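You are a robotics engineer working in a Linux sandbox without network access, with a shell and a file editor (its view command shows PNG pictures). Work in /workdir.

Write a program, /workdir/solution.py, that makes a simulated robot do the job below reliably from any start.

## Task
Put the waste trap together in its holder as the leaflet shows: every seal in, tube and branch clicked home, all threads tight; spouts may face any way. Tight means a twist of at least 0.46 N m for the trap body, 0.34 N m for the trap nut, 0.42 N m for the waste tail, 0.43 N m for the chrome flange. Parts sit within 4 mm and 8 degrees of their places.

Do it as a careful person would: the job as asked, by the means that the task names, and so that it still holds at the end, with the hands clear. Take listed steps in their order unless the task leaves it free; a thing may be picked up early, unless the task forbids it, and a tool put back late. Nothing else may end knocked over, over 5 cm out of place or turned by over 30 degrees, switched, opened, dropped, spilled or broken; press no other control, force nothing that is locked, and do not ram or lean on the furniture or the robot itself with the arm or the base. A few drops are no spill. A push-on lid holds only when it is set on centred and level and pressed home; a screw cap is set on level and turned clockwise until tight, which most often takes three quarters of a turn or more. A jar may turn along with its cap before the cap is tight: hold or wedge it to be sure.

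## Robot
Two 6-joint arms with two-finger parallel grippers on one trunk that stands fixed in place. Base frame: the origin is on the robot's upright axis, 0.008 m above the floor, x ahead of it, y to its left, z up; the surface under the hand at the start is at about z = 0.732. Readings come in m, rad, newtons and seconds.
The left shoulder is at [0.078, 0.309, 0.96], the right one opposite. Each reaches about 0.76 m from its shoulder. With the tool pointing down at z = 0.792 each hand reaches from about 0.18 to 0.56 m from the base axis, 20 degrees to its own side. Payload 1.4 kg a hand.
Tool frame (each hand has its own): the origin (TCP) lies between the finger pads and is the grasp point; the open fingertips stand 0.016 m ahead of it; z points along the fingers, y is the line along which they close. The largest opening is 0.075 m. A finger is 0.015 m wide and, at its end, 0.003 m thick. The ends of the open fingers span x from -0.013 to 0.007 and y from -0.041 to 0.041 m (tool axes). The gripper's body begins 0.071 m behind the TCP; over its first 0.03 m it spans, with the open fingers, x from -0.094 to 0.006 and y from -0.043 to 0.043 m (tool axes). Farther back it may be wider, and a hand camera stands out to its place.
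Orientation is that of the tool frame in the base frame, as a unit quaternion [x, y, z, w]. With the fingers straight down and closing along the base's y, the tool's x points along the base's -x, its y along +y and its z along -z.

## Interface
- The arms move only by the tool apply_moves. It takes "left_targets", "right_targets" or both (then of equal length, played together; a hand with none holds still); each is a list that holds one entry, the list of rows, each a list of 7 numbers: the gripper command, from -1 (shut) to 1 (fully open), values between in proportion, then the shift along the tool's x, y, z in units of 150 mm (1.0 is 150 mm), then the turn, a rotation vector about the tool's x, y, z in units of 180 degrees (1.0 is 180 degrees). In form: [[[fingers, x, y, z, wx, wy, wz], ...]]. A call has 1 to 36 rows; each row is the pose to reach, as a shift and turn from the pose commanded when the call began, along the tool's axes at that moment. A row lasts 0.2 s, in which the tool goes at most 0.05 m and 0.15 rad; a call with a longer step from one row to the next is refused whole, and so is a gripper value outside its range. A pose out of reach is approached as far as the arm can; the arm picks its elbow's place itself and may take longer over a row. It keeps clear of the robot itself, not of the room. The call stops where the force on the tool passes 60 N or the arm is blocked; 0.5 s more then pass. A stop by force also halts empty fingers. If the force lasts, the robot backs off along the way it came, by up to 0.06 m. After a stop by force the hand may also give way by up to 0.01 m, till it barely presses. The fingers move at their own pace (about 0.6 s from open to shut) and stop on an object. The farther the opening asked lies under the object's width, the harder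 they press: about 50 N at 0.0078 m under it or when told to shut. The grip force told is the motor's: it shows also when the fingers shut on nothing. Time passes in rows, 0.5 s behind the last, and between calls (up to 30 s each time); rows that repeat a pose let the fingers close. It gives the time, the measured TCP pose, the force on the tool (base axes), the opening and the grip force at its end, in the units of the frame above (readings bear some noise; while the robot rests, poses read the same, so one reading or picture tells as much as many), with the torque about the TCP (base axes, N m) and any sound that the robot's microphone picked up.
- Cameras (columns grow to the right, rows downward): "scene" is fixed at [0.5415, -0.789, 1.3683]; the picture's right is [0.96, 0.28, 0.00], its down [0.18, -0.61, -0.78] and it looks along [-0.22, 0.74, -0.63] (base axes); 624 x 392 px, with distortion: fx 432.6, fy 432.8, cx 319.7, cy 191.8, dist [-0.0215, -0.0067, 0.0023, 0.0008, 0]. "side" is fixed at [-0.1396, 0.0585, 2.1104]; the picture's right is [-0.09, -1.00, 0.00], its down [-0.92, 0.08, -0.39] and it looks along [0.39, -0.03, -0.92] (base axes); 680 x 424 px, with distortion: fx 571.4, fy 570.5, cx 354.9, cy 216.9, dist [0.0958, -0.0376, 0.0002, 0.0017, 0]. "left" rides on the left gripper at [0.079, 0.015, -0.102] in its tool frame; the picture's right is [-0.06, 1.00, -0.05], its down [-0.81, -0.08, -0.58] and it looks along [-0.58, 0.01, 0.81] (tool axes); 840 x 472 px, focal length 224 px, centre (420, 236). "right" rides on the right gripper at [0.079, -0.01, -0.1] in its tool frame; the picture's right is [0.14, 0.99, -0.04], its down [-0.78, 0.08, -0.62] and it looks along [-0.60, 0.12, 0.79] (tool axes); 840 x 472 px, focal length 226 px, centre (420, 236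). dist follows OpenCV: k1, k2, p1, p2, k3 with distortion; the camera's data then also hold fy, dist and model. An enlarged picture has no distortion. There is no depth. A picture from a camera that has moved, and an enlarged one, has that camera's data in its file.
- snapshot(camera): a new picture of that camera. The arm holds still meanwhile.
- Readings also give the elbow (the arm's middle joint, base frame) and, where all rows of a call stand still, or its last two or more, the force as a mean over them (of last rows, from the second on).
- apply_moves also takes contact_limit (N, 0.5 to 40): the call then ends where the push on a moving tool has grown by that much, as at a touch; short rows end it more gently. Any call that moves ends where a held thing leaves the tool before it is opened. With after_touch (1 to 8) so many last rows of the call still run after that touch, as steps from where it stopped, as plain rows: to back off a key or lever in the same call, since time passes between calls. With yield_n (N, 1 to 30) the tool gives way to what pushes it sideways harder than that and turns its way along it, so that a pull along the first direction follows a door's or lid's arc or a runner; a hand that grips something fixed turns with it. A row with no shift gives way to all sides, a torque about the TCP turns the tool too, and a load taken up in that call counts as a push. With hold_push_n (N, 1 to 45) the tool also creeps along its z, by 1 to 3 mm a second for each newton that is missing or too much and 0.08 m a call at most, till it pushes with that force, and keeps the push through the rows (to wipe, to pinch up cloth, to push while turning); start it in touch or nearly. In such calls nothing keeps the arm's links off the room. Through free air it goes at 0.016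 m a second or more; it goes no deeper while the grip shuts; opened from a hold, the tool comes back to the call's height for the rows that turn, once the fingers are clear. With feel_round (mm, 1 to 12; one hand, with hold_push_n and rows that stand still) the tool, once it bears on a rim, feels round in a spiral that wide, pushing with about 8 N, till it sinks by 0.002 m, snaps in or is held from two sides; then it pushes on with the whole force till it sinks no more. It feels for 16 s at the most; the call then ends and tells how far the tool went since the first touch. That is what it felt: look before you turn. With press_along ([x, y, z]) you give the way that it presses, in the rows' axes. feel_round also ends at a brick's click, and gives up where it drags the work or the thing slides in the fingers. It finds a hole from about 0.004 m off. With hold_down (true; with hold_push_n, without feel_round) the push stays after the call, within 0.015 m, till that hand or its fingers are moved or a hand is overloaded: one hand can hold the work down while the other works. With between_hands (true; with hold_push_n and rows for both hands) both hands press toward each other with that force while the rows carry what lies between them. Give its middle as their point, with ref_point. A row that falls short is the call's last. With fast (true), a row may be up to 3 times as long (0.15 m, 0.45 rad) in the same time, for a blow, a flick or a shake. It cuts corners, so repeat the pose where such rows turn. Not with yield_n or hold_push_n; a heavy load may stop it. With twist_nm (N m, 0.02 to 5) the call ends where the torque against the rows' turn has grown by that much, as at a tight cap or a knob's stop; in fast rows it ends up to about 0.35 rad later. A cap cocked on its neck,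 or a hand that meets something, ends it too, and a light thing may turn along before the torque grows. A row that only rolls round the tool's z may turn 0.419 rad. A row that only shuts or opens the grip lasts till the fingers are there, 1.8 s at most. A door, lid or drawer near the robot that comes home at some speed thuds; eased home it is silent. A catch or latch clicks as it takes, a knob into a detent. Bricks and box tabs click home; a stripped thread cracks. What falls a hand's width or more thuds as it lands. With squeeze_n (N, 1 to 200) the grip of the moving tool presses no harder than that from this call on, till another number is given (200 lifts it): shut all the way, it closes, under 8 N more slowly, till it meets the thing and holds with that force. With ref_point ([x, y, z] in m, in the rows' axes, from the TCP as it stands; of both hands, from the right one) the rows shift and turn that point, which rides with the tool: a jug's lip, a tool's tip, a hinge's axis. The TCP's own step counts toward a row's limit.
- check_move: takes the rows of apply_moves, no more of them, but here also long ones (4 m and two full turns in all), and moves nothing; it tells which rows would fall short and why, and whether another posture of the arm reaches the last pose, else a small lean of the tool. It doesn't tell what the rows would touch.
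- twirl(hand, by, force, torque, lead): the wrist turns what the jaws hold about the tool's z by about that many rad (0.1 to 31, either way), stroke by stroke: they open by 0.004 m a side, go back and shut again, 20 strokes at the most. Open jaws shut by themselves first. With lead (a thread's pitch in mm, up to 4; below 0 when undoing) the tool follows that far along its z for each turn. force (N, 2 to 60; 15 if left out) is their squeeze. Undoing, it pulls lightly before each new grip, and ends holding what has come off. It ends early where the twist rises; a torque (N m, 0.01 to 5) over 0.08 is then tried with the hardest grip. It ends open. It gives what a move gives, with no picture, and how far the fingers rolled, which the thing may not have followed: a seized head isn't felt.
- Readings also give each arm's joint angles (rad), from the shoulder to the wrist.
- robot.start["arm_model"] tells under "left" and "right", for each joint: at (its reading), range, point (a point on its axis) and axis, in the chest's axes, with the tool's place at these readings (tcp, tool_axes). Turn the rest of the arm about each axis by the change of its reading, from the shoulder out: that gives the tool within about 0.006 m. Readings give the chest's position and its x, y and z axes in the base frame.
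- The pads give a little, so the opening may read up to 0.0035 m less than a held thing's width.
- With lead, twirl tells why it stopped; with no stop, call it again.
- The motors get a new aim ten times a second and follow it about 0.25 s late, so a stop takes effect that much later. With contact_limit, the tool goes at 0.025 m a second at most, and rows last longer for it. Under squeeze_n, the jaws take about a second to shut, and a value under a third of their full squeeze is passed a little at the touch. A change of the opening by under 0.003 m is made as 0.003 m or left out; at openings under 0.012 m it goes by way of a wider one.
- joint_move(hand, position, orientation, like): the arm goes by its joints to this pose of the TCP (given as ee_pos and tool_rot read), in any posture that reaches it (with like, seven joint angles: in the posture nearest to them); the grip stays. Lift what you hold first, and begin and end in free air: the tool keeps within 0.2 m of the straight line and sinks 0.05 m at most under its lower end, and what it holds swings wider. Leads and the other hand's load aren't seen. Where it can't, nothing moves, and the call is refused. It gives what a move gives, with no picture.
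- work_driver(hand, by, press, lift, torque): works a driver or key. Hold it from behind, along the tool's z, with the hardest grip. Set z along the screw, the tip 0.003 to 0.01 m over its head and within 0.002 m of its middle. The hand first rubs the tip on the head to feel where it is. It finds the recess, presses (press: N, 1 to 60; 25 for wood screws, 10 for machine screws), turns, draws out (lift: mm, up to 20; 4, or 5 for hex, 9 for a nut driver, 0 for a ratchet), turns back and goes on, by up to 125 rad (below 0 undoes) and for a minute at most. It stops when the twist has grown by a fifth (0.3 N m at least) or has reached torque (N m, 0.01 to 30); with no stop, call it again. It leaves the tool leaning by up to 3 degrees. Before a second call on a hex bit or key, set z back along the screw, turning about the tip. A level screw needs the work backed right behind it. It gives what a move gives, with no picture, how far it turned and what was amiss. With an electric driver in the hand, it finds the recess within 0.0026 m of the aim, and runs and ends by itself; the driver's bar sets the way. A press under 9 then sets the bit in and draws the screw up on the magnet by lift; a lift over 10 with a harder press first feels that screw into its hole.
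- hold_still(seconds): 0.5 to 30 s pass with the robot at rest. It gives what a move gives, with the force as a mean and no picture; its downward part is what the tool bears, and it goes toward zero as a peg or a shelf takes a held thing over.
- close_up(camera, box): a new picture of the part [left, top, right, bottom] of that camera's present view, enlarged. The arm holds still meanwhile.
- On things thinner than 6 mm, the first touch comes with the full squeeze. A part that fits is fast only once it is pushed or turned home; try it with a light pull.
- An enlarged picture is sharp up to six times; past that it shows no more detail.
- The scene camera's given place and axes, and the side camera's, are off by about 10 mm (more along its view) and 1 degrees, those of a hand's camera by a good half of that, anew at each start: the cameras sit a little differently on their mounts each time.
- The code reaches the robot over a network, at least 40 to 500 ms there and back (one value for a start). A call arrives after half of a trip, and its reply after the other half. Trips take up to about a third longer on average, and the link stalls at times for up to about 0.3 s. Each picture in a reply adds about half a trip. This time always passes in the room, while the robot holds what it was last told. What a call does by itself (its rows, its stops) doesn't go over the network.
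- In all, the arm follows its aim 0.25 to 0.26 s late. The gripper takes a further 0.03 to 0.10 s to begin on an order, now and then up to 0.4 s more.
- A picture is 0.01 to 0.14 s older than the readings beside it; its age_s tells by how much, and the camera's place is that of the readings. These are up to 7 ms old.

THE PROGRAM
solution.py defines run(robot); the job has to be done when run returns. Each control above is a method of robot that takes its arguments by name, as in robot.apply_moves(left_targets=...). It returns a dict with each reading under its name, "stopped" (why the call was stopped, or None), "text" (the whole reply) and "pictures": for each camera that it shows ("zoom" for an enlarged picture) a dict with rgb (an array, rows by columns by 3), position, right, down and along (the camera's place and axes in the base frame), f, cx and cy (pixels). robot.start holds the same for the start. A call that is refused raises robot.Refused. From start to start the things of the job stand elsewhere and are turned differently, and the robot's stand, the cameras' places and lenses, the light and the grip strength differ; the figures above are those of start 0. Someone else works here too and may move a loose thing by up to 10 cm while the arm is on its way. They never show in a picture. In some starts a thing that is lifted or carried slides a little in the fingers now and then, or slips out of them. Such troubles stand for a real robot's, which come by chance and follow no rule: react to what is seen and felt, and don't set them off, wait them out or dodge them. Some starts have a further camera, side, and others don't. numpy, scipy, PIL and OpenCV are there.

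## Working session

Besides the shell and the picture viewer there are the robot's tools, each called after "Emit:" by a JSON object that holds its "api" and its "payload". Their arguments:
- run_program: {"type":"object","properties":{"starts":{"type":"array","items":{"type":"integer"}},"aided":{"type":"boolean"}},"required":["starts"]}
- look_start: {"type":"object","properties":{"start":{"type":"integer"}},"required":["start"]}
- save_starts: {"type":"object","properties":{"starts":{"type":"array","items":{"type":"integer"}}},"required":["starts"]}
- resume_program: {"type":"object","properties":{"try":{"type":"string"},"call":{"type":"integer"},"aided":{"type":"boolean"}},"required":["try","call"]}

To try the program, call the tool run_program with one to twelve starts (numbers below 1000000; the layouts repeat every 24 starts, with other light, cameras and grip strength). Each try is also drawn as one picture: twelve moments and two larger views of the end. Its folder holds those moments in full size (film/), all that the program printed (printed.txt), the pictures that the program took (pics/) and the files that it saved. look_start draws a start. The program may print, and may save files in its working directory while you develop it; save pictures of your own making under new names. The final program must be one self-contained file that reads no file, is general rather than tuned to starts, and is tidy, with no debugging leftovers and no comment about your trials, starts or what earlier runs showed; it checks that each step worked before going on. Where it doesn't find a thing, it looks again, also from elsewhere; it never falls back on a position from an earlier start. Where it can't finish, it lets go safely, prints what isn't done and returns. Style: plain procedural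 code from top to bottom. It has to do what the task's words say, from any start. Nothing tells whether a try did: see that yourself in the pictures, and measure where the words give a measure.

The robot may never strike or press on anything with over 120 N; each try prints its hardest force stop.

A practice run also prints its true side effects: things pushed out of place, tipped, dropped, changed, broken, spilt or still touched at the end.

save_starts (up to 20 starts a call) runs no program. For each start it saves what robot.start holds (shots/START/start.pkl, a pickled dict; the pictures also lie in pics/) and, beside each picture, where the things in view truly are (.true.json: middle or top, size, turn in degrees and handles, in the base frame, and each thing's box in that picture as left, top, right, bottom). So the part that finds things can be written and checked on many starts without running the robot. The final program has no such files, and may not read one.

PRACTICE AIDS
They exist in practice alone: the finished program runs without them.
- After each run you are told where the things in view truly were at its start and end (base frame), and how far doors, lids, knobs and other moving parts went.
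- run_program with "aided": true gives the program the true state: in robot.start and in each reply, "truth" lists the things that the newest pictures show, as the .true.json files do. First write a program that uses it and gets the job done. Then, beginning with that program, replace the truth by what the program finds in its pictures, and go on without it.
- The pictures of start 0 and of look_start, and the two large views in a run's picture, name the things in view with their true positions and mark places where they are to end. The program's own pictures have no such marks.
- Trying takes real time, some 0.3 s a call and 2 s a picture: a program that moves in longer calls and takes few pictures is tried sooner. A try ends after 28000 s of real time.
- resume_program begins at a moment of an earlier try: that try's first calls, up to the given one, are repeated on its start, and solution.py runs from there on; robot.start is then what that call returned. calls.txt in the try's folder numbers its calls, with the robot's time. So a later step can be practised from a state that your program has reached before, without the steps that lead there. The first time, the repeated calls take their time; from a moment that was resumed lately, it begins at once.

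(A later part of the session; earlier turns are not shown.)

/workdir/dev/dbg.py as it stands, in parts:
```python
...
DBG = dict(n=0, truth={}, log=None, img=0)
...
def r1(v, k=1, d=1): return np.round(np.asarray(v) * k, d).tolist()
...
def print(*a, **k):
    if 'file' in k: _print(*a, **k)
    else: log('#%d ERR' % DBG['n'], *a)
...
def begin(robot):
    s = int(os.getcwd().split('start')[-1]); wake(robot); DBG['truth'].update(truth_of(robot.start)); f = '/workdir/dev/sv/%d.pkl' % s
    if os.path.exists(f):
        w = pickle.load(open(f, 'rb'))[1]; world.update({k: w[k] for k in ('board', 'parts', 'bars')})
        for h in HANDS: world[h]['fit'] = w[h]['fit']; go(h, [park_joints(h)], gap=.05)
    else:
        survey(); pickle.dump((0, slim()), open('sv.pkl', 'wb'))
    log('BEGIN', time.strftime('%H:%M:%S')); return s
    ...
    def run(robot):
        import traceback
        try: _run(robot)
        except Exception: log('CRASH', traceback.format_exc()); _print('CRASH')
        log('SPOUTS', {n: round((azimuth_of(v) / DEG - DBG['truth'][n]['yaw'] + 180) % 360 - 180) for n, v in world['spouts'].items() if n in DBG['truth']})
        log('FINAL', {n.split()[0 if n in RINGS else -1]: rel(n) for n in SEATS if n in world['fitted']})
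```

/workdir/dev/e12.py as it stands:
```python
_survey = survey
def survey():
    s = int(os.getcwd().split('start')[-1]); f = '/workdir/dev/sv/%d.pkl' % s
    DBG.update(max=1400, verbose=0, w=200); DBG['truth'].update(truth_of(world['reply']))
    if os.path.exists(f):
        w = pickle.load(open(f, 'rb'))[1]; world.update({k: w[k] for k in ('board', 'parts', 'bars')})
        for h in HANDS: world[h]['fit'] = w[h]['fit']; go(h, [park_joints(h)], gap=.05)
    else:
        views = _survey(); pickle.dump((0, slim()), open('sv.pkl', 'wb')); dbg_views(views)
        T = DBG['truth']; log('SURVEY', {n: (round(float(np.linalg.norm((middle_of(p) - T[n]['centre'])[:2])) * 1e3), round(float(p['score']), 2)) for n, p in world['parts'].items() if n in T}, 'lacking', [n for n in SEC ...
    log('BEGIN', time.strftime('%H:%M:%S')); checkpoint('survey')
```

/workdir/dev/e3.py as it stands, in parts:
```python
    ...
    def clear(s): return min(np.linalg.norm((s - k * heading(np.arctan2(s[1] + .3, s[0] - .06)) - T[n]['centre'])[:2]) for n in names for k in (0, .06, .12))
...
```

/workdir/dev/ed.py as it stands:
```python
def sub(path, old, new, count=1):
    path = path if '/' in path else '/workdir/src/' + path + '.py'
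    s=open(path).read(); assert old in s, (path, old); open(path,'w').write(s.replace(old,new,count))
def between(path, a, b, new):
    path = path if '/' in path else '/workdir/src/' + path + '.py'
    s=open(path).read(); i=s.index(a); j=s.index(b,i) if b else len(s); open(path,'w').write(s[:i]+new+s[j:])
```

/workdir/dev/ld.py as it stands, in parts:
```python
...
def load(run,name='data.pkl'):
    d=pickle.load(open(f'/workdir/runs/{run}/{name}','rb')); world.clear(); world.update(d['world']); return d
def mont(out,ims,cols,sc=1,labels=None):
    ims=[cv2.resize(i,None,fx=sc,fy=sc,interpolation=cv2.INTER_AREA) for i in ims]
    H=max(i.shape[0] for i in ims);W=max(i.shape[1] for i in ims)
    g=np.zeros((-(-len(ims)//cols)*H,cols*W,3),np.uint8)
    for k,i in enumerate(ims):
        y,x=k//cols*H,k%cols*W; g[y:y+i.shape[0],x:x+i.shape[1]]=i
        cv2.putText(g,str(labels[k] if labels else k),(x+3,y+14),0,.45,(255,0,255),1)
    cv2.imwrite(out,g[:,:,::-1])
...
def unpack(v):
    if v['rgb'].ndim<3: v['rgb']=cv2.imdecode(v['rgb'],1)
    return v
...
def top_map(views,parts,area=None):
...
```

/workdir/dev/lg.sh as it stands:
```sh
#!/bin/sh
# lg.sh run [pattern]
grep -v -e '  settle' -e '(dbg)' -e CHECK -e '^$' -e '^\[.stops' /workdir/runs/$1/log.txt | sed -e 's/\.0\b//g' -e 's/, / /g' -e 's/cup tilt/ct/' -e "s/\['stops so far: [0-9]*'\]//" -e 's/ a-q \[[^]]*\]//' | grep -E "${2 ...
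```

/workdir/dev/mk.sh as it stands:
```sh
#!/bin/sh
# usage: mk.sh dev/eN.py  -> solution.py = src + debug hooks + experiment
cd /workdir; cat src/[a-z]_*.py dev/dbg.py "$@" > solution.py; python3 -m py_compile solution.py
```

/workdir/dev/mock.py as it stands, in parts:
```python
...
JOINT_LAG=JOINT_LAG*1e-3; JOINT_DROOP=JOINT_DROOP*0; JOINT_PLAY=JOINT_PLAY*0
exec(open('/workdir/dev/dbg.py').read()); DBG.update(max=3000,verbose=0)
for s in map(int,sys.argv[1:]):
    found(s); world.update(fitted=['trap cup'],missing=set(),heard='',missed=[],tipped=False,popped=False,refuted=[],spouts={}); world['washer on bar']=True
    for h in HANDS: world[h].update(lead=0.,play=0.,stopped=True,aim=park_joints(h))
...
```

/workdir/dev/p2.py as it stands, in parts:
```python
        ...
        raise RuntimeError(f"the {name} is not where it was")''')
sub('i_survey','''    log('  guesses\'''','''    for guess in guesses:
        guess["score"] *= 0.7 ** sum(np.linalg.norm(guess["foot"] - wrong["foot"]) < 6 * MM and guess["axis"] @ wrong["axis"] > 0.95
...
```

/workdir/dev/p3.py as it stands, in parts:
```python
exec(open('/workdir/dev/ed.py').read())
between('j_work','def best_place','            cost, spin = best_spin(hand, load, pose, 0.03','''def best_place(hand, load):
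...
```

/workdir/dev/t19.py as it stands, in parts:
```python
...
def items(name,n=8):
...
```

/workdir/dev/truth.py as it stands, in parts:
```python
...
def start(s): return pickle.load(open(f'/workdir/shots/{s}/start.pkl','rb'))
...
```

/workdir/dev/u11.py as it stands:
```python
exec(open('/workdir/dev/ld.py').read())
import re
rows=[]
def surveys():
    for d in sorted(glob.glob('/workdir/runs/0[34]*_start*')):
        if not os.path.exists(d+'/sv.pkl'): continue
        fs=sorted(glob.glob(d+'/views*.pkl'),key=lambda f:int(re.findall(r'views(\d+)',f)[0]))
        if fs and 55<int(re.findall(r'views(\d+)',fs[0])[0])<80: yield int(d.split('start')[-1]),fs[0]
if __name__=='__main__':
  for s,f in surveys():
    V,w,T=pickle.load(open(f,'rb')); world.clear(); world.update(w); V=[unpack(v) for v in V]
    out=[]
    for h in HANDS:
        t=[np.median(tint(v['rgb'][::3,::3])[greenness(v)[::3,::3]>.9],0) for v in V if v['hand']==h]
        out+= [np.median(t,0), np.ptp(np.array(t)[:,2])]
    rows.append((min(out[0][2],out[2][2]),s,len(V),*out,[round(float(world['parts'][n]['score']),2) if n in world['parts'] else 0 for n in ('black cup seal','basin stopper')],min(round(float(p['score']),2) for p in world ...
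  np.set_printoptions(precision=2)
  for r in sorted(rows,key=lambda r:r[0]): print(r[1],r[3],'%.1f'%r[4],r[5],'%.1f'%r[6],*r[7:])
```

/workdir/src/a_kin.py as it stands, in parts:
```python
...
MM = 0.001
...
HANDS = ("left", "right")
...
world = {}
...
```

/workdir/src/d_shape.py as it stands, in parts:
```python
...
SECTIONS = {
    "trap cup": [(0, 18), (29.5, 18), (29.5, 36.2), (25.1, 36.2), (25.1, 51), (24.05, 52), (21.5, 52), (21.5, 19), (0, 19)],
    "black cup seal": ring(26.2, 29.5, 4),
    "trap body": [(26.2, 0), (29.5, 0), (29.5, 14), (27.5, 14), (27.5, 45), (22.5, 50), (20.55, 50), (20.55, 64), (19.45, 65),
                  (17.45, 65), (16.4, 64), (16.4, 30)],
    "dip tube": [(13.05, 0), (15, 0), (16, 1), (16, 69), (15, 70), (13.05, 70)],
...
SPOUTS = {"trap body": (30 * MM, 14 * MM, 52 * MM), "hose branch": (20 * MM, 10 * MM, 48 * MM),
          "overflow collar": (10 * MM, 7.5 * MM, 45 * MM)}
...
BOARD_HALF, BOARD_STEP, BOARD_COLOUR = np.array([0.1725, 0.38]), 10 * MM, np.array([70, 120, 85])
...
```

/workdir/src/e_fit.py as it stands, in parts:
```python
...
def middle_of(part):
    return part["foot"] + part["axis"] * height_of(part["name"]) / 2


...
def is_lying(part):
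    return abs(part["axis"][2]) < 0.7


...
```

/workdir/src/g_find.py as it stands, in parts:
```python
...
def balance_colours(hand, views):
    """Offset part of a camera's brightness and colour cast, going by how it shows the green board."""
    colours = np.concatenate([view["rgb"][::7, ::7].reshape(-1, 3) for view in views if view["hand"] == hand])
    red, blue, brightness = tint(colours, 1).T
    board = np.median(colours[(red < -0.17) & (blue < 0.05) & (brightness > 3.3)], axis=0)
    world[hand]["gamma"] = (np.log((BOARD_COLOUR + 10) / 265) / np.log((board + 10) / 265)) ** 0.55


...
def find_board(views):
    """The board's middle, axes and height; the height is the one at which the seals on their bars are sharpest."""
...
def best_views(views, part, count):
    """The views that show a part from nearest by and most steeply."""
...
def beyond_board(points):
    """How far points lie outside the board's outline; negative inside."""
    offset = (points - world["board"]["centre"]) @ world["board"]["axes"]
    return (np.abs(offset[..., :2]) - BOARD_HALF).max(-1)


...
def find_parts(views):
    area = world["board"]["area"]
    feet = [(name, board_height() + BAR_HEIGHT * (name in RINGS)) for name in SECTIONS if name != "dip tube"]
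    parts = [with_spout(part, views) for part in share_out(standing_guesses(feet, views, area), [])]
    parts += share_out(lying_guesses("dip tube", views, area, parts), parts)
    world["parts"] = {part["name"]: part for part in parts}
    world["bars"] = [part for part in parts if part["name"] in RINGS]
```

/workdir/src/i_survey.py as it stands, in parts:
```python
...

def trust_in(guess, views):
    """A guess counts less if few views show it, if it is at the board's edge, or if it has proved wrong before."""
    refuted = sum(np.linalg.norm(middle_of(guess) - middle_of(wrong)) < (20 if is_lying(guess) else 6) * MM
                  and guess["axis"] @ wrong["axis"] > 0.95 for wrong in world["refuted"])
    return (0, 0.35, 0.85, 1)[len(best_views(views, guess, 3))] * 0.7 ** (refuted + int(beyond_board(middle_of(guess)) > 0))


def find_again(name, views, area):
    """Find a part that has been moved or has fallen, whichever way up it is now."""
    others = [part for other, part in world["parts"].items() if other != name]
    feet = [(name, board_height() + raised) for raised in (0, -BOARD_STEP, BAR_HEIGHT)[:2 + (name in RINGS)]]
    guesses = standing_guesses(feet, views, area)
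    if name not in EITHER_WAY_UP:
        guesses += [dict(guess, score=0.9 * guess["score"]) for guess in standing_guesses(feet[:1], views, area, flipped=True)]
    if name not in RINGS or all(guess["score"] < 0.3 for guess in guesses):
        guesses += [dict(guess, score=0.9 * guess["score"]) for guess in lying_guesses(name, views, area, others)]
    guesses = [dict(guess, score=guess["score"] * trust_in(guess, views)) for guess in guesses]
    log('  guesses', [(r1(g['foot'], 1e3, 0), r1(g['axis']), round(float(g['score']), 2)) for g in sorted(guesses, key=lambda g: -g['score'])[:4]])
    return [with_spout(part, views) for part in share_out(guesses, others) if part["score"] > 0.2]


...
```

```bash
cd /workdir && cat > dev/u16.py <<'E'
__name__='x'
exec(open('/workdir/dev/u11.py').read())
log=r1=lambda *a:None
only=[int(a) for a in sys.argv[1:]]; ims=[]; L=[]
for i,(s,f) in enumerate(surveys()):
    if s not in only: continue
    V,w,T=pickle.load(open(f,'rb')); world.clear(); world.update(w); V=[unpack(v) for v in V]; old=dict(world['parts']); world['refuted']=[]
    for h in HANDS: balance_colours(h,V[:20])
    find_board(V); find_parts(V)
    for name in [name for name in SECTIONS if name not in world["parts"]]:
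        world["parts"].update({name: part for part in find_again(name, V, world["board"]["area"] + [[-0.04], [0.04]])})
    P=world['parts']
    for n in ('overflow collar','hose branch'): print(s,n,T[n]['centre'],[(middle_of(x[n]).round(3),round(float(x[n]['score']),2),round(float(beyond_board(x[n]['foot'])),3)) if n in x else None for x in (old,P)])
    ims.append(top_map(V,list(P.values()),world['board']['area']+[[0,0],[.04,0]])); L.append(s)
mont('/workdir/dev/a.png',ims,2,1,L)
E
timeout 400 python3 dev/u16.py 70 52 116 68
```

```text
52 overflow collar [0.609, -0.015, 0.754] [(array([ 0.591, -0.052,  0.751]), 0.46, -0.045), (array([ 0.59 , -0.052,  0.751]), 0.47, -0.045)]
52 hose branch [0.542, 0.21, 0.772] [(array([0.552, 0.19 , 0.767]), 1.01, -0.131), (array([0.553, 0.19 , 0.767]), 1.05, -0.13)]
70 overflow collar [0.58, 0.125, 0.765] [(array([0.586, 0.081, 0.755]), 0.63, -0.035), (array([0.585, 0.083, 0.755]), 0.62, -0.035)]
70 hose branch [0.564, 0.403, 0.783] [(array([0.577, 0.365, 0.773]), 0.91, -0.03), (array([0.576, 0.365, 0.773]), 0.93, -0.03)]
116 overflow collar [0.731, -0.073, 0.758] [None, None]
116 hose branch [0.526, 0.493, 0.782] [(array([0.54 , 0.484, 0.77 ]), 0.92, -0.045), (array([0.539, 0.484, 0.77 ]), 0.93, -0.045)]
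68 overflow collar [0.731, -0.074, 0.758] [None, None]
68 hose branch [0.526, 0.493, 0.782] [(array([0.536, 0.485, 0.776]), 0.89, -0.046), (array([0.536, 0.485, 0.776]), 0.83, -0.046)]
```

View /workdir/dev/a.png

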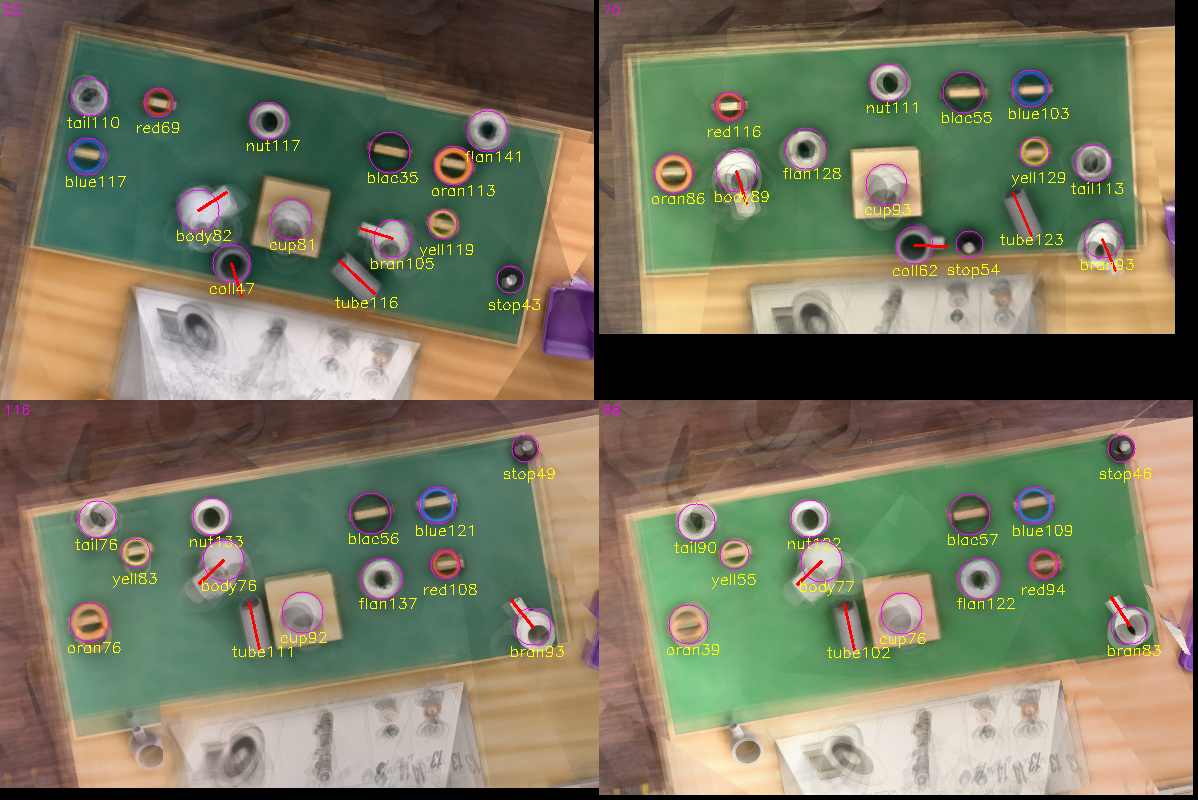

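```bash
cd /workdir && for s in 116 68; do echo "== $s"; sh dev/lg.sh 043_start$s '.' 150 | sed -n '/RESULT waste tail/,/RESULT orange/p' | grep -E 'guesses|PICK|ERR|RESULT|picked|on trap'; done; echo; sh dev/lg.sh 043_start68 '.' 170 | sed -n '/RESULT dip tube/,/RESULT red/p'
```

```text
== 116
RESULT waste tail T [-1 -1 -12] t0 ct0 seat 12 t 1149 04:41:21
  guesses [([322 -126 774] [0.6 0.8 0] 0.07) ([347 -189 770] [-0.3 -1 0] 0.06) ([435 -128 772] [-1 -0.1 0] 0.05) ([537 -211 774] [-0.8 -0.5 0] 0.04)]
  guesses [([734 -88 732] [0 0 1] 0.3) ([738 -7 732] [0 0 1] 0.07) ([697 -105 768] [0.3 1 0] 0.07) ([540 -235 770] [-0.2 1 0] 0.06)]
  guesses [([494 110 770] [-1 -0.2 0] 0.18) ([500 108 734] [0 0 1] 0.04) ([562 120 732] [0 0 1] 0.04) ([527 116 732] [0 0 1] 0.04)]
  guesses [([722 -87 732] [0 0 1] 0.3) ([679 120 768] [0.1 -1 0] 0.19) ([710 -79 742] [0 0 1] 0.16) ([734 50 736] [0 0 1] 0.14)]
  guesses [([475 250 746] [0 0 1] 0.25) ([471 265 746] [0 0 1] 0.17) ([519 140 732] [0 0 1] 0.16) ([483 251 732] [0 0 1] 0.16)]
  guesses [([468 245 746] [0 0 1] 0.27) ([471 251 732] [0 0 1] 0.17) ([684 262 734] [0 0 1] 0.15) ([670 323 736] [0 0 1] 0.14)]
  guesses [([346 343 766] [1 0.2 0] 0.08) ([462 262 746] [0 0 1] 0.06) ([426 504 768] [-0.4 0.9 0] 0.06) ([269 477 736] [0 0 1] 0.06)]
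  guesses [([361 496 766] [-0.2 1 0] 0.08) ([426 527 766] [0.2 -1 0] 0.05) ([415 502 766] [-0.3 1 0] 0.05) ([503 532 766] [-1 -0.1 0] 0.03)]
#596 PICK overflow collar right lean 50 0 t 1296
#604 picked gap 15.2 off [6.5 -1.1 0.2] [-1.1 1.8 1.4]
#612 PICK overflow collar left lean 35 0 t 1327
#624 picked gap 50 off [0.3 0.5 -1] [-0.7 1.3 0.5]
#638 on trap overflow collar [0.7 -24.7] 0 0.76 oh -1000 T [-1 -0 -24] t0 ct0
RESULT overflow collar T [-1 -0 -24] t0 ct0 seat 23.7 t 1369 04:44:34
#638 PICK orange sink seal left lean 50 1 t 1369
#650 picked gap 6.3 off [-1.2 -0.8 1] [0.9 -0.7 -1]
#665 on trap orange sink seal [4.3 -2.2] 7 0.68 oh 4.5 T [0 4 -2] t7 ct0
#677 on trap orange sink seal [4.2 -2.1] 7 0.7 oh 4.3 T [1 4 -2] t7 ct0
#690 on trap orange sink seal [4.1 -2.2] 7 0.68 oh 4.3 T [1 4 -2] t7 ct0
#703 on trap orange sink seal [3.8 -2] 7 0.63 oh 3.9 T [1 4 -2] t7 ct0
#714 on trap orange sink seal [3.9 -2.1] 7 0.68 oh 4.1 T [0 4 -2] t7 ct0
#714 ERR Mishap: the orange sink seal does not sit in its place.
#714 PICK orange sink seal left lean 35 1 t 1479
#724 picked gap 5.9 off [-1.5 0.4 0.5] [-0.3 -0.5 0.2]
#737 on trap orange sink seal [0.3 -4] 1 0.68 oh -1000 T [-1 0 -4] t1 ct0
RESULT orange sink seal T [-1 0 -4] t1 ct0 seat 3.7 t 1510 04:47:31
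== 68
RESULT waste tail T [-0 0 -12] t0 ct0 seat 12 t 868 04:37:56
  guesses [([310 -90 780] [0.5 0.9 0] 0.18) ([321 -121 776] [0.6 0.8 0] 0.14) ([343 -203 772] [0.3 1 0] 0.09) ([296 -192 738] [0 0 1] 0.05)]
  guesses [([726 -86 738] [0 0 1] 0.21) ([712 -219 772] [-0.2 1 0] 0.14) ([699 6 776] [0.4 -0.9 0] 0.12) ([720 -91 748] [0 0 1] 0.09)]
  guesses [([505 116 774] [-1 -0.1 0] 0.07) ([535 -169 748] [0 0 1] 0.06) ([544 -175 738] [0 0 1] 0.06) ([561 -178 738] [0 0 1] 0.06)]
  guesses [([681 18 776] [0.1 -1 0] 0.3) ([517 140 752] [0 0 1] 0.17) ([725 -82 738] [0 0 1] 0.17) ([520 144 740] [0 0 1] 0.15)]
  guesses [([476 263 740] [0 0 1] 0.14) ([502 167 778] [-1 -0.1 0] 0.14) ([519 137 738] [0 0 1] 0.12) ([459 263 752] [0 0 1] 0.11)]
  guesses [([475 258 752] [0 0 1] 0.17) ([663 170 776] [0.1 1 0] 0.16) ([514 149 748] [0 0 1] 0.15) ([678 261 742] [0 0 1] 0.14)]
  guesses [([463 268 752] [0 0 1] 0.05) ([270 474 738] [0 0 1] 0.04) ([259 496 776] [-0.6 -0.8 0] 0.04) ([277 465 748] [0 0 1] 0.04)]
  guesses [([653 325 742] [0 0 1] 0.08) ([631 335 748] [0 0 1] 0.07) ([622 358 752] [0 0 1] 0.05) ([632 356 740] [0 0 1] 0.04)]
#521 PICK overflow collar right lean 145 0 t 996
#524 ERR Mishap: the overflow collar is not where it was.
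  guesses [([718 -84 738] [0 0 1] 0.35) ([715 -74 748] [0 0 1] 0.16) ([733 55 742] [0 0 1] 0.15) ([677 -61 780] [0 -1 0] 0.15)]
  guesses [([679 -4 778] [-0.2 1 0] 0.19) ([517 140 750] [0 0 1] 0.18) ([724 -84 738] [0 0 1] 0.18) ([514 143 742] [0 0 1] 0.16)]
  guesses [([727 -86 738] [0 0 1] 0.22) ([699 6 776] [0.4 -0.9 0] 0.12) ([709 -199 772] [0.2 -1 0] 0.11) ([714 -92 748] [0 0 1] 0.1)]
  guesses [([500 108 778] [-0.8 0.5 0] 0.07) ([535 -169 748] [0 0 1] 0.05) ([531 122 740] [0 0 1] 0.04) ([574 -172 748] [0 0 1] 0.04)]
  guesses [([331 -199 780] [0.3 1 0] 0.16) ([318 -121 776] [0.6 0.8 0] 0.11) ([296 -193 738] [0 0 1] 0.07) ([542 -178 740] [0 0 1] 0.05)]
  guesses [([475 258 752] [0 0 1] 0.18) ([468 257 740] [0 0 1] 0.18) ([667 190 778] [-0.1 -1 0] 0.17) ([682 263 738] [0 0 1] 0.16)]
  guesses [([474 266 742] [0 0 1] 0.15) ([520 172 778] [-1 -0.3 0] 0.14) ([516 140 740] [0 0 1] 0.13) ([459 263 752] [0 0 1] 0.12)]
  guesses [([631 334 748] [0 0 1] 0.09) ([653 325 742] [0 0 1] 0.07) ([656 344 742] [0 0 1] 0.07) ([627 330 778] [-0.7 -0.7 0] 0.07)]
  guesses [([442 555 776] [0.6 -0.8 0] 0.08) ([463 268 752] [0 0 1] 0.05) ([356 348 780] [-1 -0.1 0] 0.05) ([304 505 772] [0.4 -0.9 0] 0.04)]
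#581 PICK overflow collar right lean 45 0 t 1167
#586 ERR Mishap: the overflow collar cannot be gripped as planned.
#586 PICK overflow collar right lean 50 0 t 1178
#593 picked gap 15.1 off [1.9 0.4 0.2] [-0 -2 0.1]
#601 PICK overflow collar left lean 35 0 t 1198
#609 picked gap 49.3 off [-0.1 0.3 -1.2] [-1.1 0.1 0.8]
#622 on trap overflow collar [1.1 -24.5] 0 0.75 oh -1000 T [0 -0 -24] t0 ct0
RESULT overflow collar T [0 -0 -24] t0 ct0 seat 23.7 t 1230 04:42:58
#622 PICK orange sink seal left lean 45 1 t 1230
#624 ERR Mishap: the orange sink seal cannot be gripped as planned.
#624 PICK orange sink seal left lean 50 -1 t 1234
#630 picked gap 5 off [-1.9 0.5 0.1] [-0.4 -1.2 0.5]
#642 on trap orange sink seal [1 -0.5] 8 0.62 oh 1 T [1 -1 -1] t8 ct0
RESULT orange sink seal T [1 -1 -1] t8 ct0 seat 3.7 t 1255 04:43:34

RESULT dip tube T [0 0 -27] t0 ct0 seat 26.5 t 448 04:25:29
#225 PICK red pipe seal left lean 25 1 t 448
#234 picked gap 4 off [-2 -1.3 -0] [1.2 -0.6 -0.5]
#235 TEXT stopped in row 4 (left hand): the held thing left the tool; the commanded pose is now the measured one
#236 ERR Mishap: the red pipe seal slipped out of the fingers.
  guesses [([488 315 748] [0 0 1] 0.84) ([489 317 742] [0 0 1] 0.51) ([489 312 756] [0 0 1] 0.38) ([453 308 760] [0 0 1] 0.01)]
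#243 PICK red pipe seal left lean 25 -1 t 479
#253 TEXT stopped in row 1 (left hand): the force on the tool passed its limit at 60 N (the readings are from after the stop); the commanded pose is now the measured one
#255 picked gap 1.8 off [2.1 0.6 3.6] [-0.8 -0.7 0.4]
#258 joint [-0.6 -4.2 27.9] 12 F [-3 0 -1] ax [1.1 0] T [-2 -4 29] t12 ct0
#261 joint [-0.5 -2.2 5.4] 13 F [-2 2 -0] ax [1.1 0] T [-2 -2 6] t13 ct0
#266 joint [-1.7 -2.7 -2.2] 13 F [0 0 -1] ax [1.2 -0] T [-2 -3 -2] t13 ct0
#268 joint [-1 -2.4 -0.5] 13 F [1 1 0] ax [1.1 0] T [-2 -3 -0] t13 ct0
#270 joint [0.4 0.3 -0.1] 13 F [1 -0 0] ax [1.4 0.2] T [1 -1 -0] t12 ct0
#272 on trap red pipe seal [1.7 -3.9] 15 0.69 oh 2.2 T [0 -2 -3] t14 ct0
#284 on trap red pipe seal [1.7 -3.9] 15 0.72 oh 2.3 T [0 -2 -3] t14 ct0
RESULT red pipe seal T [0 -2 -3] t14 ct0 seat 43.5 t 524 04:26:57
```

```bash
cd /workdir && cat src/h_plan.py
```

```text
# ---------------------------------------------------------------- keeping clear of things

# Spheres (x, y, z, radius) in mm along the tool's axes; a finger's y counts from its pad.
FINGER_SPHERES = np.array([(x, radius - 0.3, z, radius) for z, radius, xs in [
    (14.5, 1.5, (5, 0, -5)), (8, 2.5, (4.5, -4, -11)), (0, 3.5, (3.5, -7, -17)), (-12, 5, (2.5, -12, -26)),
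    (-28, 9, (0, -19, -38)), (-48, 13, (-3, -28, -53)), (-70, 15, (-5, -40, -72))] for x in xs]) * MM
HAND_SPHERES = np.array([(-19, 20, -90, 30), (-19, -20, -90, 30), (-69, 20, -90, 30), (-69, -20, -90, 30), (-44, 0, -125, 46),
                         (-44, 0, -166, 48), (20, 0, -120, 24), (50, 0, -114, 22)]) * MM


def load_spheres(load):
    name, (first, second) = load["name"], across_axes(load["axis"])
    angles, size = np.arange(10)[:, None] * np.pi / 5, min(6 * MM, height_of(name) / 2)
    rim = (radius_of(name) - size) * (np.cos(angles) * first + np.sin(angles) * second)
    spheres = [np.c_[load["foot"] + rim + height * load["axis"], np.full(10, size)] for height in (size, height_of(name) - size)]
    return np.vstack(spheres + [np.r_[foot + axis * (length - radius / 2), 1.2 * radius] for foot, axis, radius, length in cylinders_of(load)[1:]])


def box_distance(points, half):
    outside = np.abs(points) - half
    return np.linalg.norm(np.maximum(outside, 0), axis=-1) + np.minimum(outside.max(-1), 0)


def room_distance(points, ignore):
    """Distance from the parts, their bars, the holder, the leaflet, what stands beside the board, and the robot's trunk."""
    board, along = world["board"], world["board"]["axes"][:, 1]
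    shapes = [shape for name, part in world["parts"].items() if name not in world["fitted"] for shape in cylinders_of(part)[name in ignore:]]
    for part in (part for part in stack() if part["name"] not in ignore):
        shapes += cylinders_of(part) + [spout for error in (-20, 20) for spout in cylinders_of(moved(part, 0, error * DEG * UP))[1:]]
    for ring_place in world["bars"]:
        half = radius_of(ring_place["name"]) + 5 * MM
        shapes.append((ring_place["foot"] - 6 * MM * UP - half * along, along, 7.5 * MM, 2 * half))
    local = (points - board["centre"]) @ board["axes"]
    far, aside, high = local[..., 0], np.abs(local[..., 1]), local[..., 2]
    nearest = np.minimum.reduce([
        box_distance(local - [0.0425, 0, 0], [0.05, 0.05, 0.016]),
        np.maximum.reduce([0.47 * (high + 0.011) - 0.88 * (far - 0.194), aside - 0.25, high - 0.27]),
        np.maximum.reduce([0.8 * high - 0.6 * (far - 0.21), 0.2 - far, high - 0.27]),
        np.maximum.reduce([0.85 * (high - 0.015) - 0.53 * (aside - 0.405), 0.405 - aside, -0.12 - far, high - 0.2]),
        box_distance(points - [0, 0, 0.82], [0.172, 0.47, 0.043])])
    for shape in shapes:
        nearest = np.minimum(nearest, cylinder_distance(points, *shape))
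    return nearest


def clearance(hand, q, gap, load=None, ignore=(), landing=False):
    """How near the arm at joint angles q, and what it holds, come to anything.

    In a landing the fingers and their load may come right down to the board.
    """
    position, axes, joints = arm_at(hand, q)
    finger = FINGER_SPHERES + [0, gap / 2, 0, 0]
    low = np.vstack([finger, finger * [1, -1, 1, 1]] + ([load_spheres(load)] if load else []))
    lens, frame = world[hand]["mount"]
    camera = [np.r_[lens + world[hand]["fit"][6:9] * MM - behind * frame[:, 2], 18 * MM] for behind in (7 * MM, 26 * MM)]
    local = np.vstack([low, HAND_SPHERES, *camera])
    forearm = np.array([[0, 0, 1, 0], [0, 0.25, 0.75, 0], [0, 0.5, 0.5, 0]]) @ joints
    motor = joints[..., 3, :] + 0.063 * np.cross(unit(joints[..., 3, :] - joints[..., 2, :]), heading(q[..., 0] + np.pi / 2))
    centres = np.concatenate([position[..., None, :] + local[:, :3] @ np.swapaxes(axes, -1, -2), forearm, motor[..., None, :]], -2)
    radii = np.r_[local[:, 3], 0.05, 0.045, 0.045, 0.04]
    over_board = centres[..., 2] - board_height() - radii
    if landing:
        leeway = np.where(np.arange(len(low)) < 2 * len(finger), 1 * MM, 6 * MM)
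        over_board[..., :len(low)] = 5 * (over_board[..., :len(low)] + leeway)
    return np.minimum(room_distance(centres, ignore) - radii, over_board).min(-1)


def free_path(hand, goal, gap):
    """Waypoints to true joint angles that keep clear of everything."""
    start, state, rng = true_joints(hand), world[hand], np.random.default_rng(0)

    def free(q):
        return clearance(hand, q, max(gap, state["gap"]), state["load"])

    def raised(q, count):
        position, axes, _ = arm_at(hand, q)
        shifts = rng.uniform(0.01, 0.2, (count, 1)) * UP - rng.uniform(-0.02, 0.16, (count, 1)) * heading(q[0])
        return joints_for(hand, position + shifts, np.broadcast_to(axes, (count, 3, 3)))

    def costs(vias):
        corners = np.concatenate([np.broadcast_to(start, vias[:, :1].shape), vias, np.broadcast_to(goal, vias[:, :1].shape)], 1)
        path = np.concatenate([np.linspace(corners[:, i], corners[:, i + 1], 10 + 8 * (i == 1), axis=1) for i in range(3)], 1)
        places = arm_at(hand, path)[0]
        wanted = np.minimum.reduce([np.full(path.shape[:2], 0.025)] + [
            min(free(end), 0.025) - 0.002 + 0.25 * np.linalg.norm(places - arm_at(hand, end)[0], axis=-1) for end in (start, goal)])
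        lacking = np.maximum(wanted - free(path), 0).max(1)
        astray = np.maximum(beyond_board(places) + 0.04, 0).mean(1) * (state["load"] is not None)
        return lacking, 200 * lacking + np.linalg.norm(np.diff(places, axis=1), axis=-1).sum(1) + 10 * astray

    vias = np.linspace(start, goal, 4)[None, 1:3]
    if costs(vias)[0][0] > 0:
        middle = raised((start + goal) / 2, 30)
        vias = np.concatenate([vias, np.stack([middle, (middle + 3 * goal) / 4], 1), np.stack([raised(start, 70), raised(goal, 70)], 1)])
        vias = np.clip(vias, JOINT_LOW + 0.08, JOINT_HIGH - 0.08)
        vias = vias[[costs(vias)[1].argmin()]]
    return [*vias[0], goal]


def travel(hand, goal, gap=None, rest=0):
    gap = world[hand]["gap"] if gap is None else gap
    for _ in range(3):
        if world[hand]["stopped"]:
            renew_command(hand)
        if go(hand, free_path(hand, goal, gap), gap=gap, rest=rest):
            rise(hand, 0.04)
        elif np.abs(world[hand]["aim"] - read_joints(hand)).max() < 4 * DEG:
            return
        world[hand]["stopped"] = True
    raise RuntimeError(f"something is in the {hand} arm's way")


def park(hand):
    if np.abs(true_joints(hand) - park_joints(hand)).max() > 0.15:
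        travel(hand, park_joints(hand))


def nearest_hand(spot):
    return HANDS[int(spot[1] < 0)]


def take_turn(hand):
    """Only one arm is over the board at a time."""
    park(HANDS[hand == "left"])


# ---------------------------------------------------------------- choosing grasps and viewpoints

# Where a part is held, across its top, across its foot or by its wall:
# height of the fingertips over its foot, and its width there, in mm.
GRIPS = {"trap body": (53.5, 41.3), "dip tube": (48, 32), "yellow slip ring": (-4.5, 40), "trap nut": (6, 50.8),
         "hose branch": (42.5, 41.4), "blue washer": (-5, 51), "waste tail": (25, 38.8), "overflow collar": (5.5, 51),
         "chrome flange": (15, 58), "basin stopper": (16, 15)}
FOOT_GRIPS = {"trap body": (13, 59), "dip tube": (22, 32), "trap nut": (18, 50.8), "hose branch": (9, 41), "waste tail": (16, 51),
              "chrome flange": (15, 30.8), "basin stopper": (8, 22.8)}
WALL_GRIPS = {"black cup seal": (-1.2, 3.3), "red pipe seal": (-1.2, 3), "blue washer": (-1.2, 3.9), "orange sink seal": (-0.5, 6.5)}
EITHER_WAY_UP = (*RINGS, "overflow collar")
LEANS = np.r_[-175:50:5, 50:60:2, 60:181:5]  # finest where the arm is at the end of its reach


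def is_soft(name):
    """Whether a ring has to be taken by its wall to stay round. The washer, taken off its bar, also does in a grip across."""
    return name in WALL_GRIPS and not (name == "blue washer" and world["washer on bar"])


def grip_on(name):
    return np.multiply((WALL_GRIPS if is_soft(name) else GRIPS)[name], MM)


def opening_for(load):
    return min(FULL_GAP, load["width"] + (11 if load["side"] else 15 if load["name"] == "dip tube" else 22) * MM)


def as_held(name, lean, side=0):
    """A part in the tool's frame when the fingers lean by that much against its axis; a seal stands out to one side."""
    axis = np.array([-np.sin(lean), 0, -np.cos(lean)])
    height = grip_on(name)[0] + 6.6 * MM * abs(np.sin(lean)) + 8 * MM * np.cos(lean)
    aside = side * (radius_of(name) - grip_on(name)[1] / 2)
    return dict(solid(name, PINCH - height * axis + [0, aside, 0], axis), lean=lean, side=side, width=grip_on(name)[1])


def by_foot(load):
    """The same hold, moved to the part's foot."""
    height, width = np.multiply(FOOT_GRIPS[load["name"]], MM)
    height += 8 * MM * np.cos(load["lean"]) - 6.6 * MM * abs(np.sin(load["lean"]))
    return dict(load, foot=PINCH - height * load["axis"], width=width)


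def by_spout(load):
    """The same hold, moved to the end of the part's spout."""
    (height, radius, reach), spout = SPOUTS[load["name"]], np.cross(load["axis"], [0, 1, 0])
    return dict(load, foot=PINCH - (height + 5 * MM) * load["axis"] - (reach - 6 * MM) * spout, spout=spout, width=2 * radius)


def ways_to_hold(name, leans):
    return [as_held(name, lean * DEG, side) for lean in leans for side in ((-1, 1) if is_soft(name) else (0,))]


def tips_under(load):
    """How far the fingertips reach below a held part's foot."""
    return ((load["foot"] - FINGER_OUTLINE[3:5]) @ load["axis"]).max()


def tilted_to(axis):
    """The shortest turn from upright to the axis."""
    return turn(unit(np.cross(UP, axis) + [1e-9, 0, 0]) * np.arccos(np.clip(axis[2], -1, 1)))


def joints_holding(hand, load, foot, spin, axis=UP):
    """Joint angles that bring a held part to a place; spin is the tool's azimuth about the part's axis."""
    across = unit(np.array([0, 1, 0]) - load["axis"][1] * load["axis"])
    axes = tilted_to(axis) @ turn(np.multiply.outer(spin, UP)) @ np.array([np.cross(across, load["axis"]), across, load["axis"]])
    position = foot - axes @ load["foot"]
    return joints_for(hand, position, np.broadcast_to(axes, (*position.shape, 3)))


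def strain(hand, q, gap, load=None, ignore=()):
    """A cost for joint angles: high near obstacles and joint limits, infinite where the arm cannot be."""
    room = np.minimum(joint_room(q), joint_room(q - world[hand]["fit"][:6] * DEG))
    cost, possible = np.full(room.shape, np.inf), room > 0.03
    if possible.any():
        free, (_, _, bend, _, yaw, roll) = clearance(hand, q[possible], gap, load, ignore, landing=True), q[possible].T
        cost[possible] = (np.where(free > -2 * MM, 4 * np.exp(-np.maximum(free, -0.01) / (3.5 * MM)), np.inf)
                          + 2 * np.exp(-room[possible] / 0.1) + 3 * np.maximum(1.25 - bend, 0) ** 2 + 0.3 * yaw ** 2 + 0.1 * roll ** 2)
    return cost


SPINS = np.arange(-180, 180, 8) * DEG


def best_spin(hand, load, pose, rise, ignore=(), carried=False, staying=False):
    """Cost and spin of the best way to hold a part in a pose and at some height above that.

    With staying, the way in which the hand already stands over it is favoured.
    """
    support = board_height() + (0 if is_lying(pose) else max(tips_under(load) + 3 * MM, 0))
    sunk = max(support - extent(pose)[0], -6 * MM * is_lying(pose))
    feet = pose["foot"] + (sunk + np.array([0, 0.5, 1])[:, None, None] * rise) * UP
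    q = joints_holding(hand, load, feet, SPINS, pose["axis"])
    cost = strain(hand, q, opening_for(load), load if carried else None, (load["name"], *ignore)).max(0)
    cost = np.maximum(cost, strain(hand, q[0], load["width"], None, (load["name"], *ignore)))
    if load["spout"].any() and not carried:
        cost += (np.linalg.norm(arm_at(hand, q[0])[1] @ load["spout"] - pose["spout"], axis=1) / (12 * DEG)) ** 4
    if staying:
        cost -= 2 * np.exp(-(np.abs(q[2] - true_joints(hand)).max(1) / 0.4) ** 2)
    return cost.min(), SPINS[cost.argmin()]


def hover_height(part):
    """How far over its grasp the hand first looks at a part."""
    return 0.03 + max(0.0, extent(part)[1] - (part["foot"] + grip_on(part["name"])[0] * part["axis"])[2])


def over_trap(part):
    return np.linalg.norm((middle_of(part) - world["parts"]["trap cup"]["foot"])[:2]) < 0.035


def on_bar(part):
    return part["foot"][2] > board_height() + BAR_HEIGHT / 2 and not over_trap(part)


def best_grasp(hand, load, part, staying=False):
    """The best way to get a part as it lies into this hold: cost, the pose that it is taken to have, and spin."""
    poses = [(0.0, part)]
    gripped = part["foot"] + sum(((PINCH - load["foot"]) @ load[way]) * part[way] for way in ("axis", "spout"))
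    if is_lying(part):
        poses += [((angle / 3) ** 2, moved(part, 0, angle * DEG * UP, gripped)) for angle in (-10, -5, 5, 10)]
        if part["name"] in EITHER_WAY_UP:
            poses += [(cost, turned_over(pose)) for cost, pose in poses]
    elif 0 < part["axis"][2] < np.cos(3 * DEG):
        poses.append((np.arccos(part["axis"][2]) / (10 * DEG), moved(part, 0, -turn_vector(tilted_to(part["axis"])), gripped)))
    options = []
    missed = sum(2 * np.exp(-((load["lean"] - lean) / 0.2) ** 2) for *hold, lean in world["missed"] if hold == [hand, load["side"]])
    for extra, pose in poses:
        ignore = world["fitted"] if over_trap(pose) and not load["side"] else ()
        cost, spin = best_spin(hand, load, pose, hover_height(pose), ignore, staying=staying)
        options.append((cost + extra + missed, pose, spin))
    return min(options, key=lambda option: option[0])


def viewpoints(hand, spot, lowest, seed=0):
    """Free joint angles at which a hand, at least so high over a spot, has that in view, and its lines of sight to it."""
    rng = np.random.default_rng(seed)
    axes = tool_axes(rng.uniform(-np.pi, np.pi, 9000), rng.uniform(-30, 40, 9000) * DEG)
    position = spot + rng.uniform([-0.2, -0.2, lowest], [0.15, 0.2, lowest + 0.09], (9000, 3))
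    place, frame = world[hand]["mount"]
    sight = spot - position - axes @ place
    seen = np.einsum("ni,nij->nj", unit(sight), axes @ frame)
    q = joints_for(hand, position, axes)
    usable = (joint_room(q) > 0.12) & (np.abs(seen[:, 0]) < 0.45) & (seen[:, 1] < -0.15) & (seen[:, 1] > -0.5) & (seen[:, 2] > 0)
    usable[usable] = clearance(hand, q[usable], world[hand]["gap"]) > 0.02
    return q[usable], sight[usable]


def view_from_above(hand, spot, taken=()):
    """Take a wide picture of a spot from a steep and near viewpoint that differs from those of the views taken."""
    q, sight = viewpoints(hand, spot, 0.11, len(taken))
    worth = -unit(sight)[:, 2] - 2 * np.linalg.norm(sight, axis=1)
    for view in taken:
        worth -= 0.6 * np.exp(-(np.linalg.norm(unit(sight) - unit(spot - view["place"]), axis=1) / 0.45) ** 2)
    if not len(q):
        return []
    take_turn(hand)
    travel(hand, q[worth.argmax()], rest=2)
    return [look(hand)]
```

```bash
cd /workdir && python3 - <<'E'
exec(open('/workdir/dev/ed.py').read())
between('i_survey','def trust_in(','def find_again(','''def trust_in(guess, views):
    """A guess counts less if few views show it, if it may be the leaflet or the board's edge, or if it has proved wrong before."""
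    refuted = sum(np.linalg.norm(middle_of(guess) - middle_of(wrong)) < (20 if is_lying(guess) else 6) * MM
                  and guess["axis"] @ wrong["axis"] > 0.95 for wrong in world["refuted"])
    far, aside, _ = (middle_of(guess) - world["board"]["centre"]) @ world["board"]["axes"]
    at_leaflet = far > BOARD_HALF[0] - 0.02 * is_lying(guess) and abs(aside) < 0.23
    at_edge = is_lying(guess) and beyond_board(middle_of(guess)) > 0
    return (0, 0.35, 0.85, 1)[len(best_views(views, guess, 3))] * 0.7 ** (refuted + int(at_leaflet) + int(at_edge))


''')
sub('h_plan','for error in (-20, 20)','for error in (-18, 18)')
sub('dev/e12.py',"if os.path.exists(f):","if os.path.exists(f) and 'gamma' in pickle.load(open(f, 'rb'))[1]['left']:")
sub('dev/e12.py',"world[h]['fit'] = w[h]['fit'];","world[h].update(fit=w[h]['fit'], gamma=w[h]['gamma']);")
sub('dev/e12.py',"log('SURVEY', {n: (round(float(np.linalg.norm((middle_of(p) - T[n]['centre'])[:2])) * 1e3), round(float(p['score']), 2)) for n, p in world['parts'].items() if n in T}, 'lacking',","log('SURVEY', r1(world['left']['gamma'], 1, 2), 'min %.2f' % min(p['score'] for p in world['parts'].values()), 'off', [n for n, p in world['parts'].items() if n in T and np.linalg.norm((middle_of(p) - T[n]['centre'])[:2]) > .05], 'lacking',")
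sub('dev/dbg.py',"if n in DBG['truth']})\n        log('FINAL'","if n in DBG['truth'] and n in SPOUTS})\n        log('FINAL'")
E
sub() { :; }; sed -i 's/for error in (-18, 18)/for error in (-20, 20)/' src/h_plan.py
cat > dev/u17.py <<'E'
exec(open('/workdir/dev/ld.py').read())
R=[]
for s in map(int,sys.argv[1:]):
    st=pickle.load(open(f'/workdir/shots/{s}/start.pkl','rb')); o=[]
    for h in HANDS:
        world[h]={}; rgb=st['pictures'][h]['rgb']; balance_colours(h,[dict(hand=h,rgb=rgb)]); o.append(world[h]['gamma'].round(2))
    R.append((o[0][1]+o[1][1],s,*o))
for r in sorted(R,key=lambda r:r[0]): print(r[1],r[1]%24,*r[2:])
E
python3 dev/u17.py $(seq 120 139)
```

```text
122 2 [0.74 0.7  0.72] [0.83 0.84 0.84]
131 11 [0.88 0.84 0.89] [0.76 0.73 0.76]
135 15 [0.81 0.76 0.79] [0.88 0.85 0.92]
124 4 [0.89 0.86 0.86] [0.82 0.76 0.81]
128 8 [0.81 0.79 0.76] [0.87 0.86 0.82]
136 16 [0.81 0.82 0.83] [0.89 0.86 0.91]
132 12 [0.87 0.86 0.81] [0.9  0.84 0.86]
138 18 [0.83 0.89 0.89] [0.82 0.83 0.86]
130 10 [0.92 0.85 0.89] [0.98 0.92 0.91]
123 3 [1.04 0.92 0.98] [1.01 0.93 0.96]
137 17 [1.01 1.01 1.02] [0.84 0.85 0.87]
126 6 [1.   0.96 0.98] [1.03 0.96 1.03]
127 7 [1.05 0.99 1.01] [1.08 1.01 1.07]
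120 0 [1.01 0.99 0.92] [1.1  1.1  1.07]
125 5 [1.07 1.02 1.03] [1.11 1.1  1.11]
134 14 [0.99 1.08 1.05] [1.05 1.13 1.06]
133 13 [1.16 1.18 1.19] [1.18 1.17 1.23]
139 19 [1.15 1.23 1.25] [1.1  1.19 1.16]
129 9 [1.08 1.19 1.15] [1.16 1.25 1.17]
121 1 [1.28 1.46 1.5 ] [1.11 1.22 1.18]
```

```bash
cd /workdir && sed -i "s/world\['washer on bar'\]=True/world['washer on bar']=True; [world[h].update(gamma=np.ones(3)) for h in HANDS]/" dev/mock.py && python3 dev/mock.py 5 2>&1 | tail -3 | cut -c1-200 && sh dev/mk.sh dev/e12.py && cp -r src dev/src_bak_044
```

```text
5 total 712 290 90 ['black 19s 11c 7p cpu0', 'trap 94s 28c 5p cpu1', 'dip 59s 29c 12p cpu3', 'red 18s 10c 7p cpu0', 'yellow 22s 15c 6p cpu0', 'trap 102s 34c 6p cpu1', 'hose 21s 11c 5p cpu0', 'blue 54s
```

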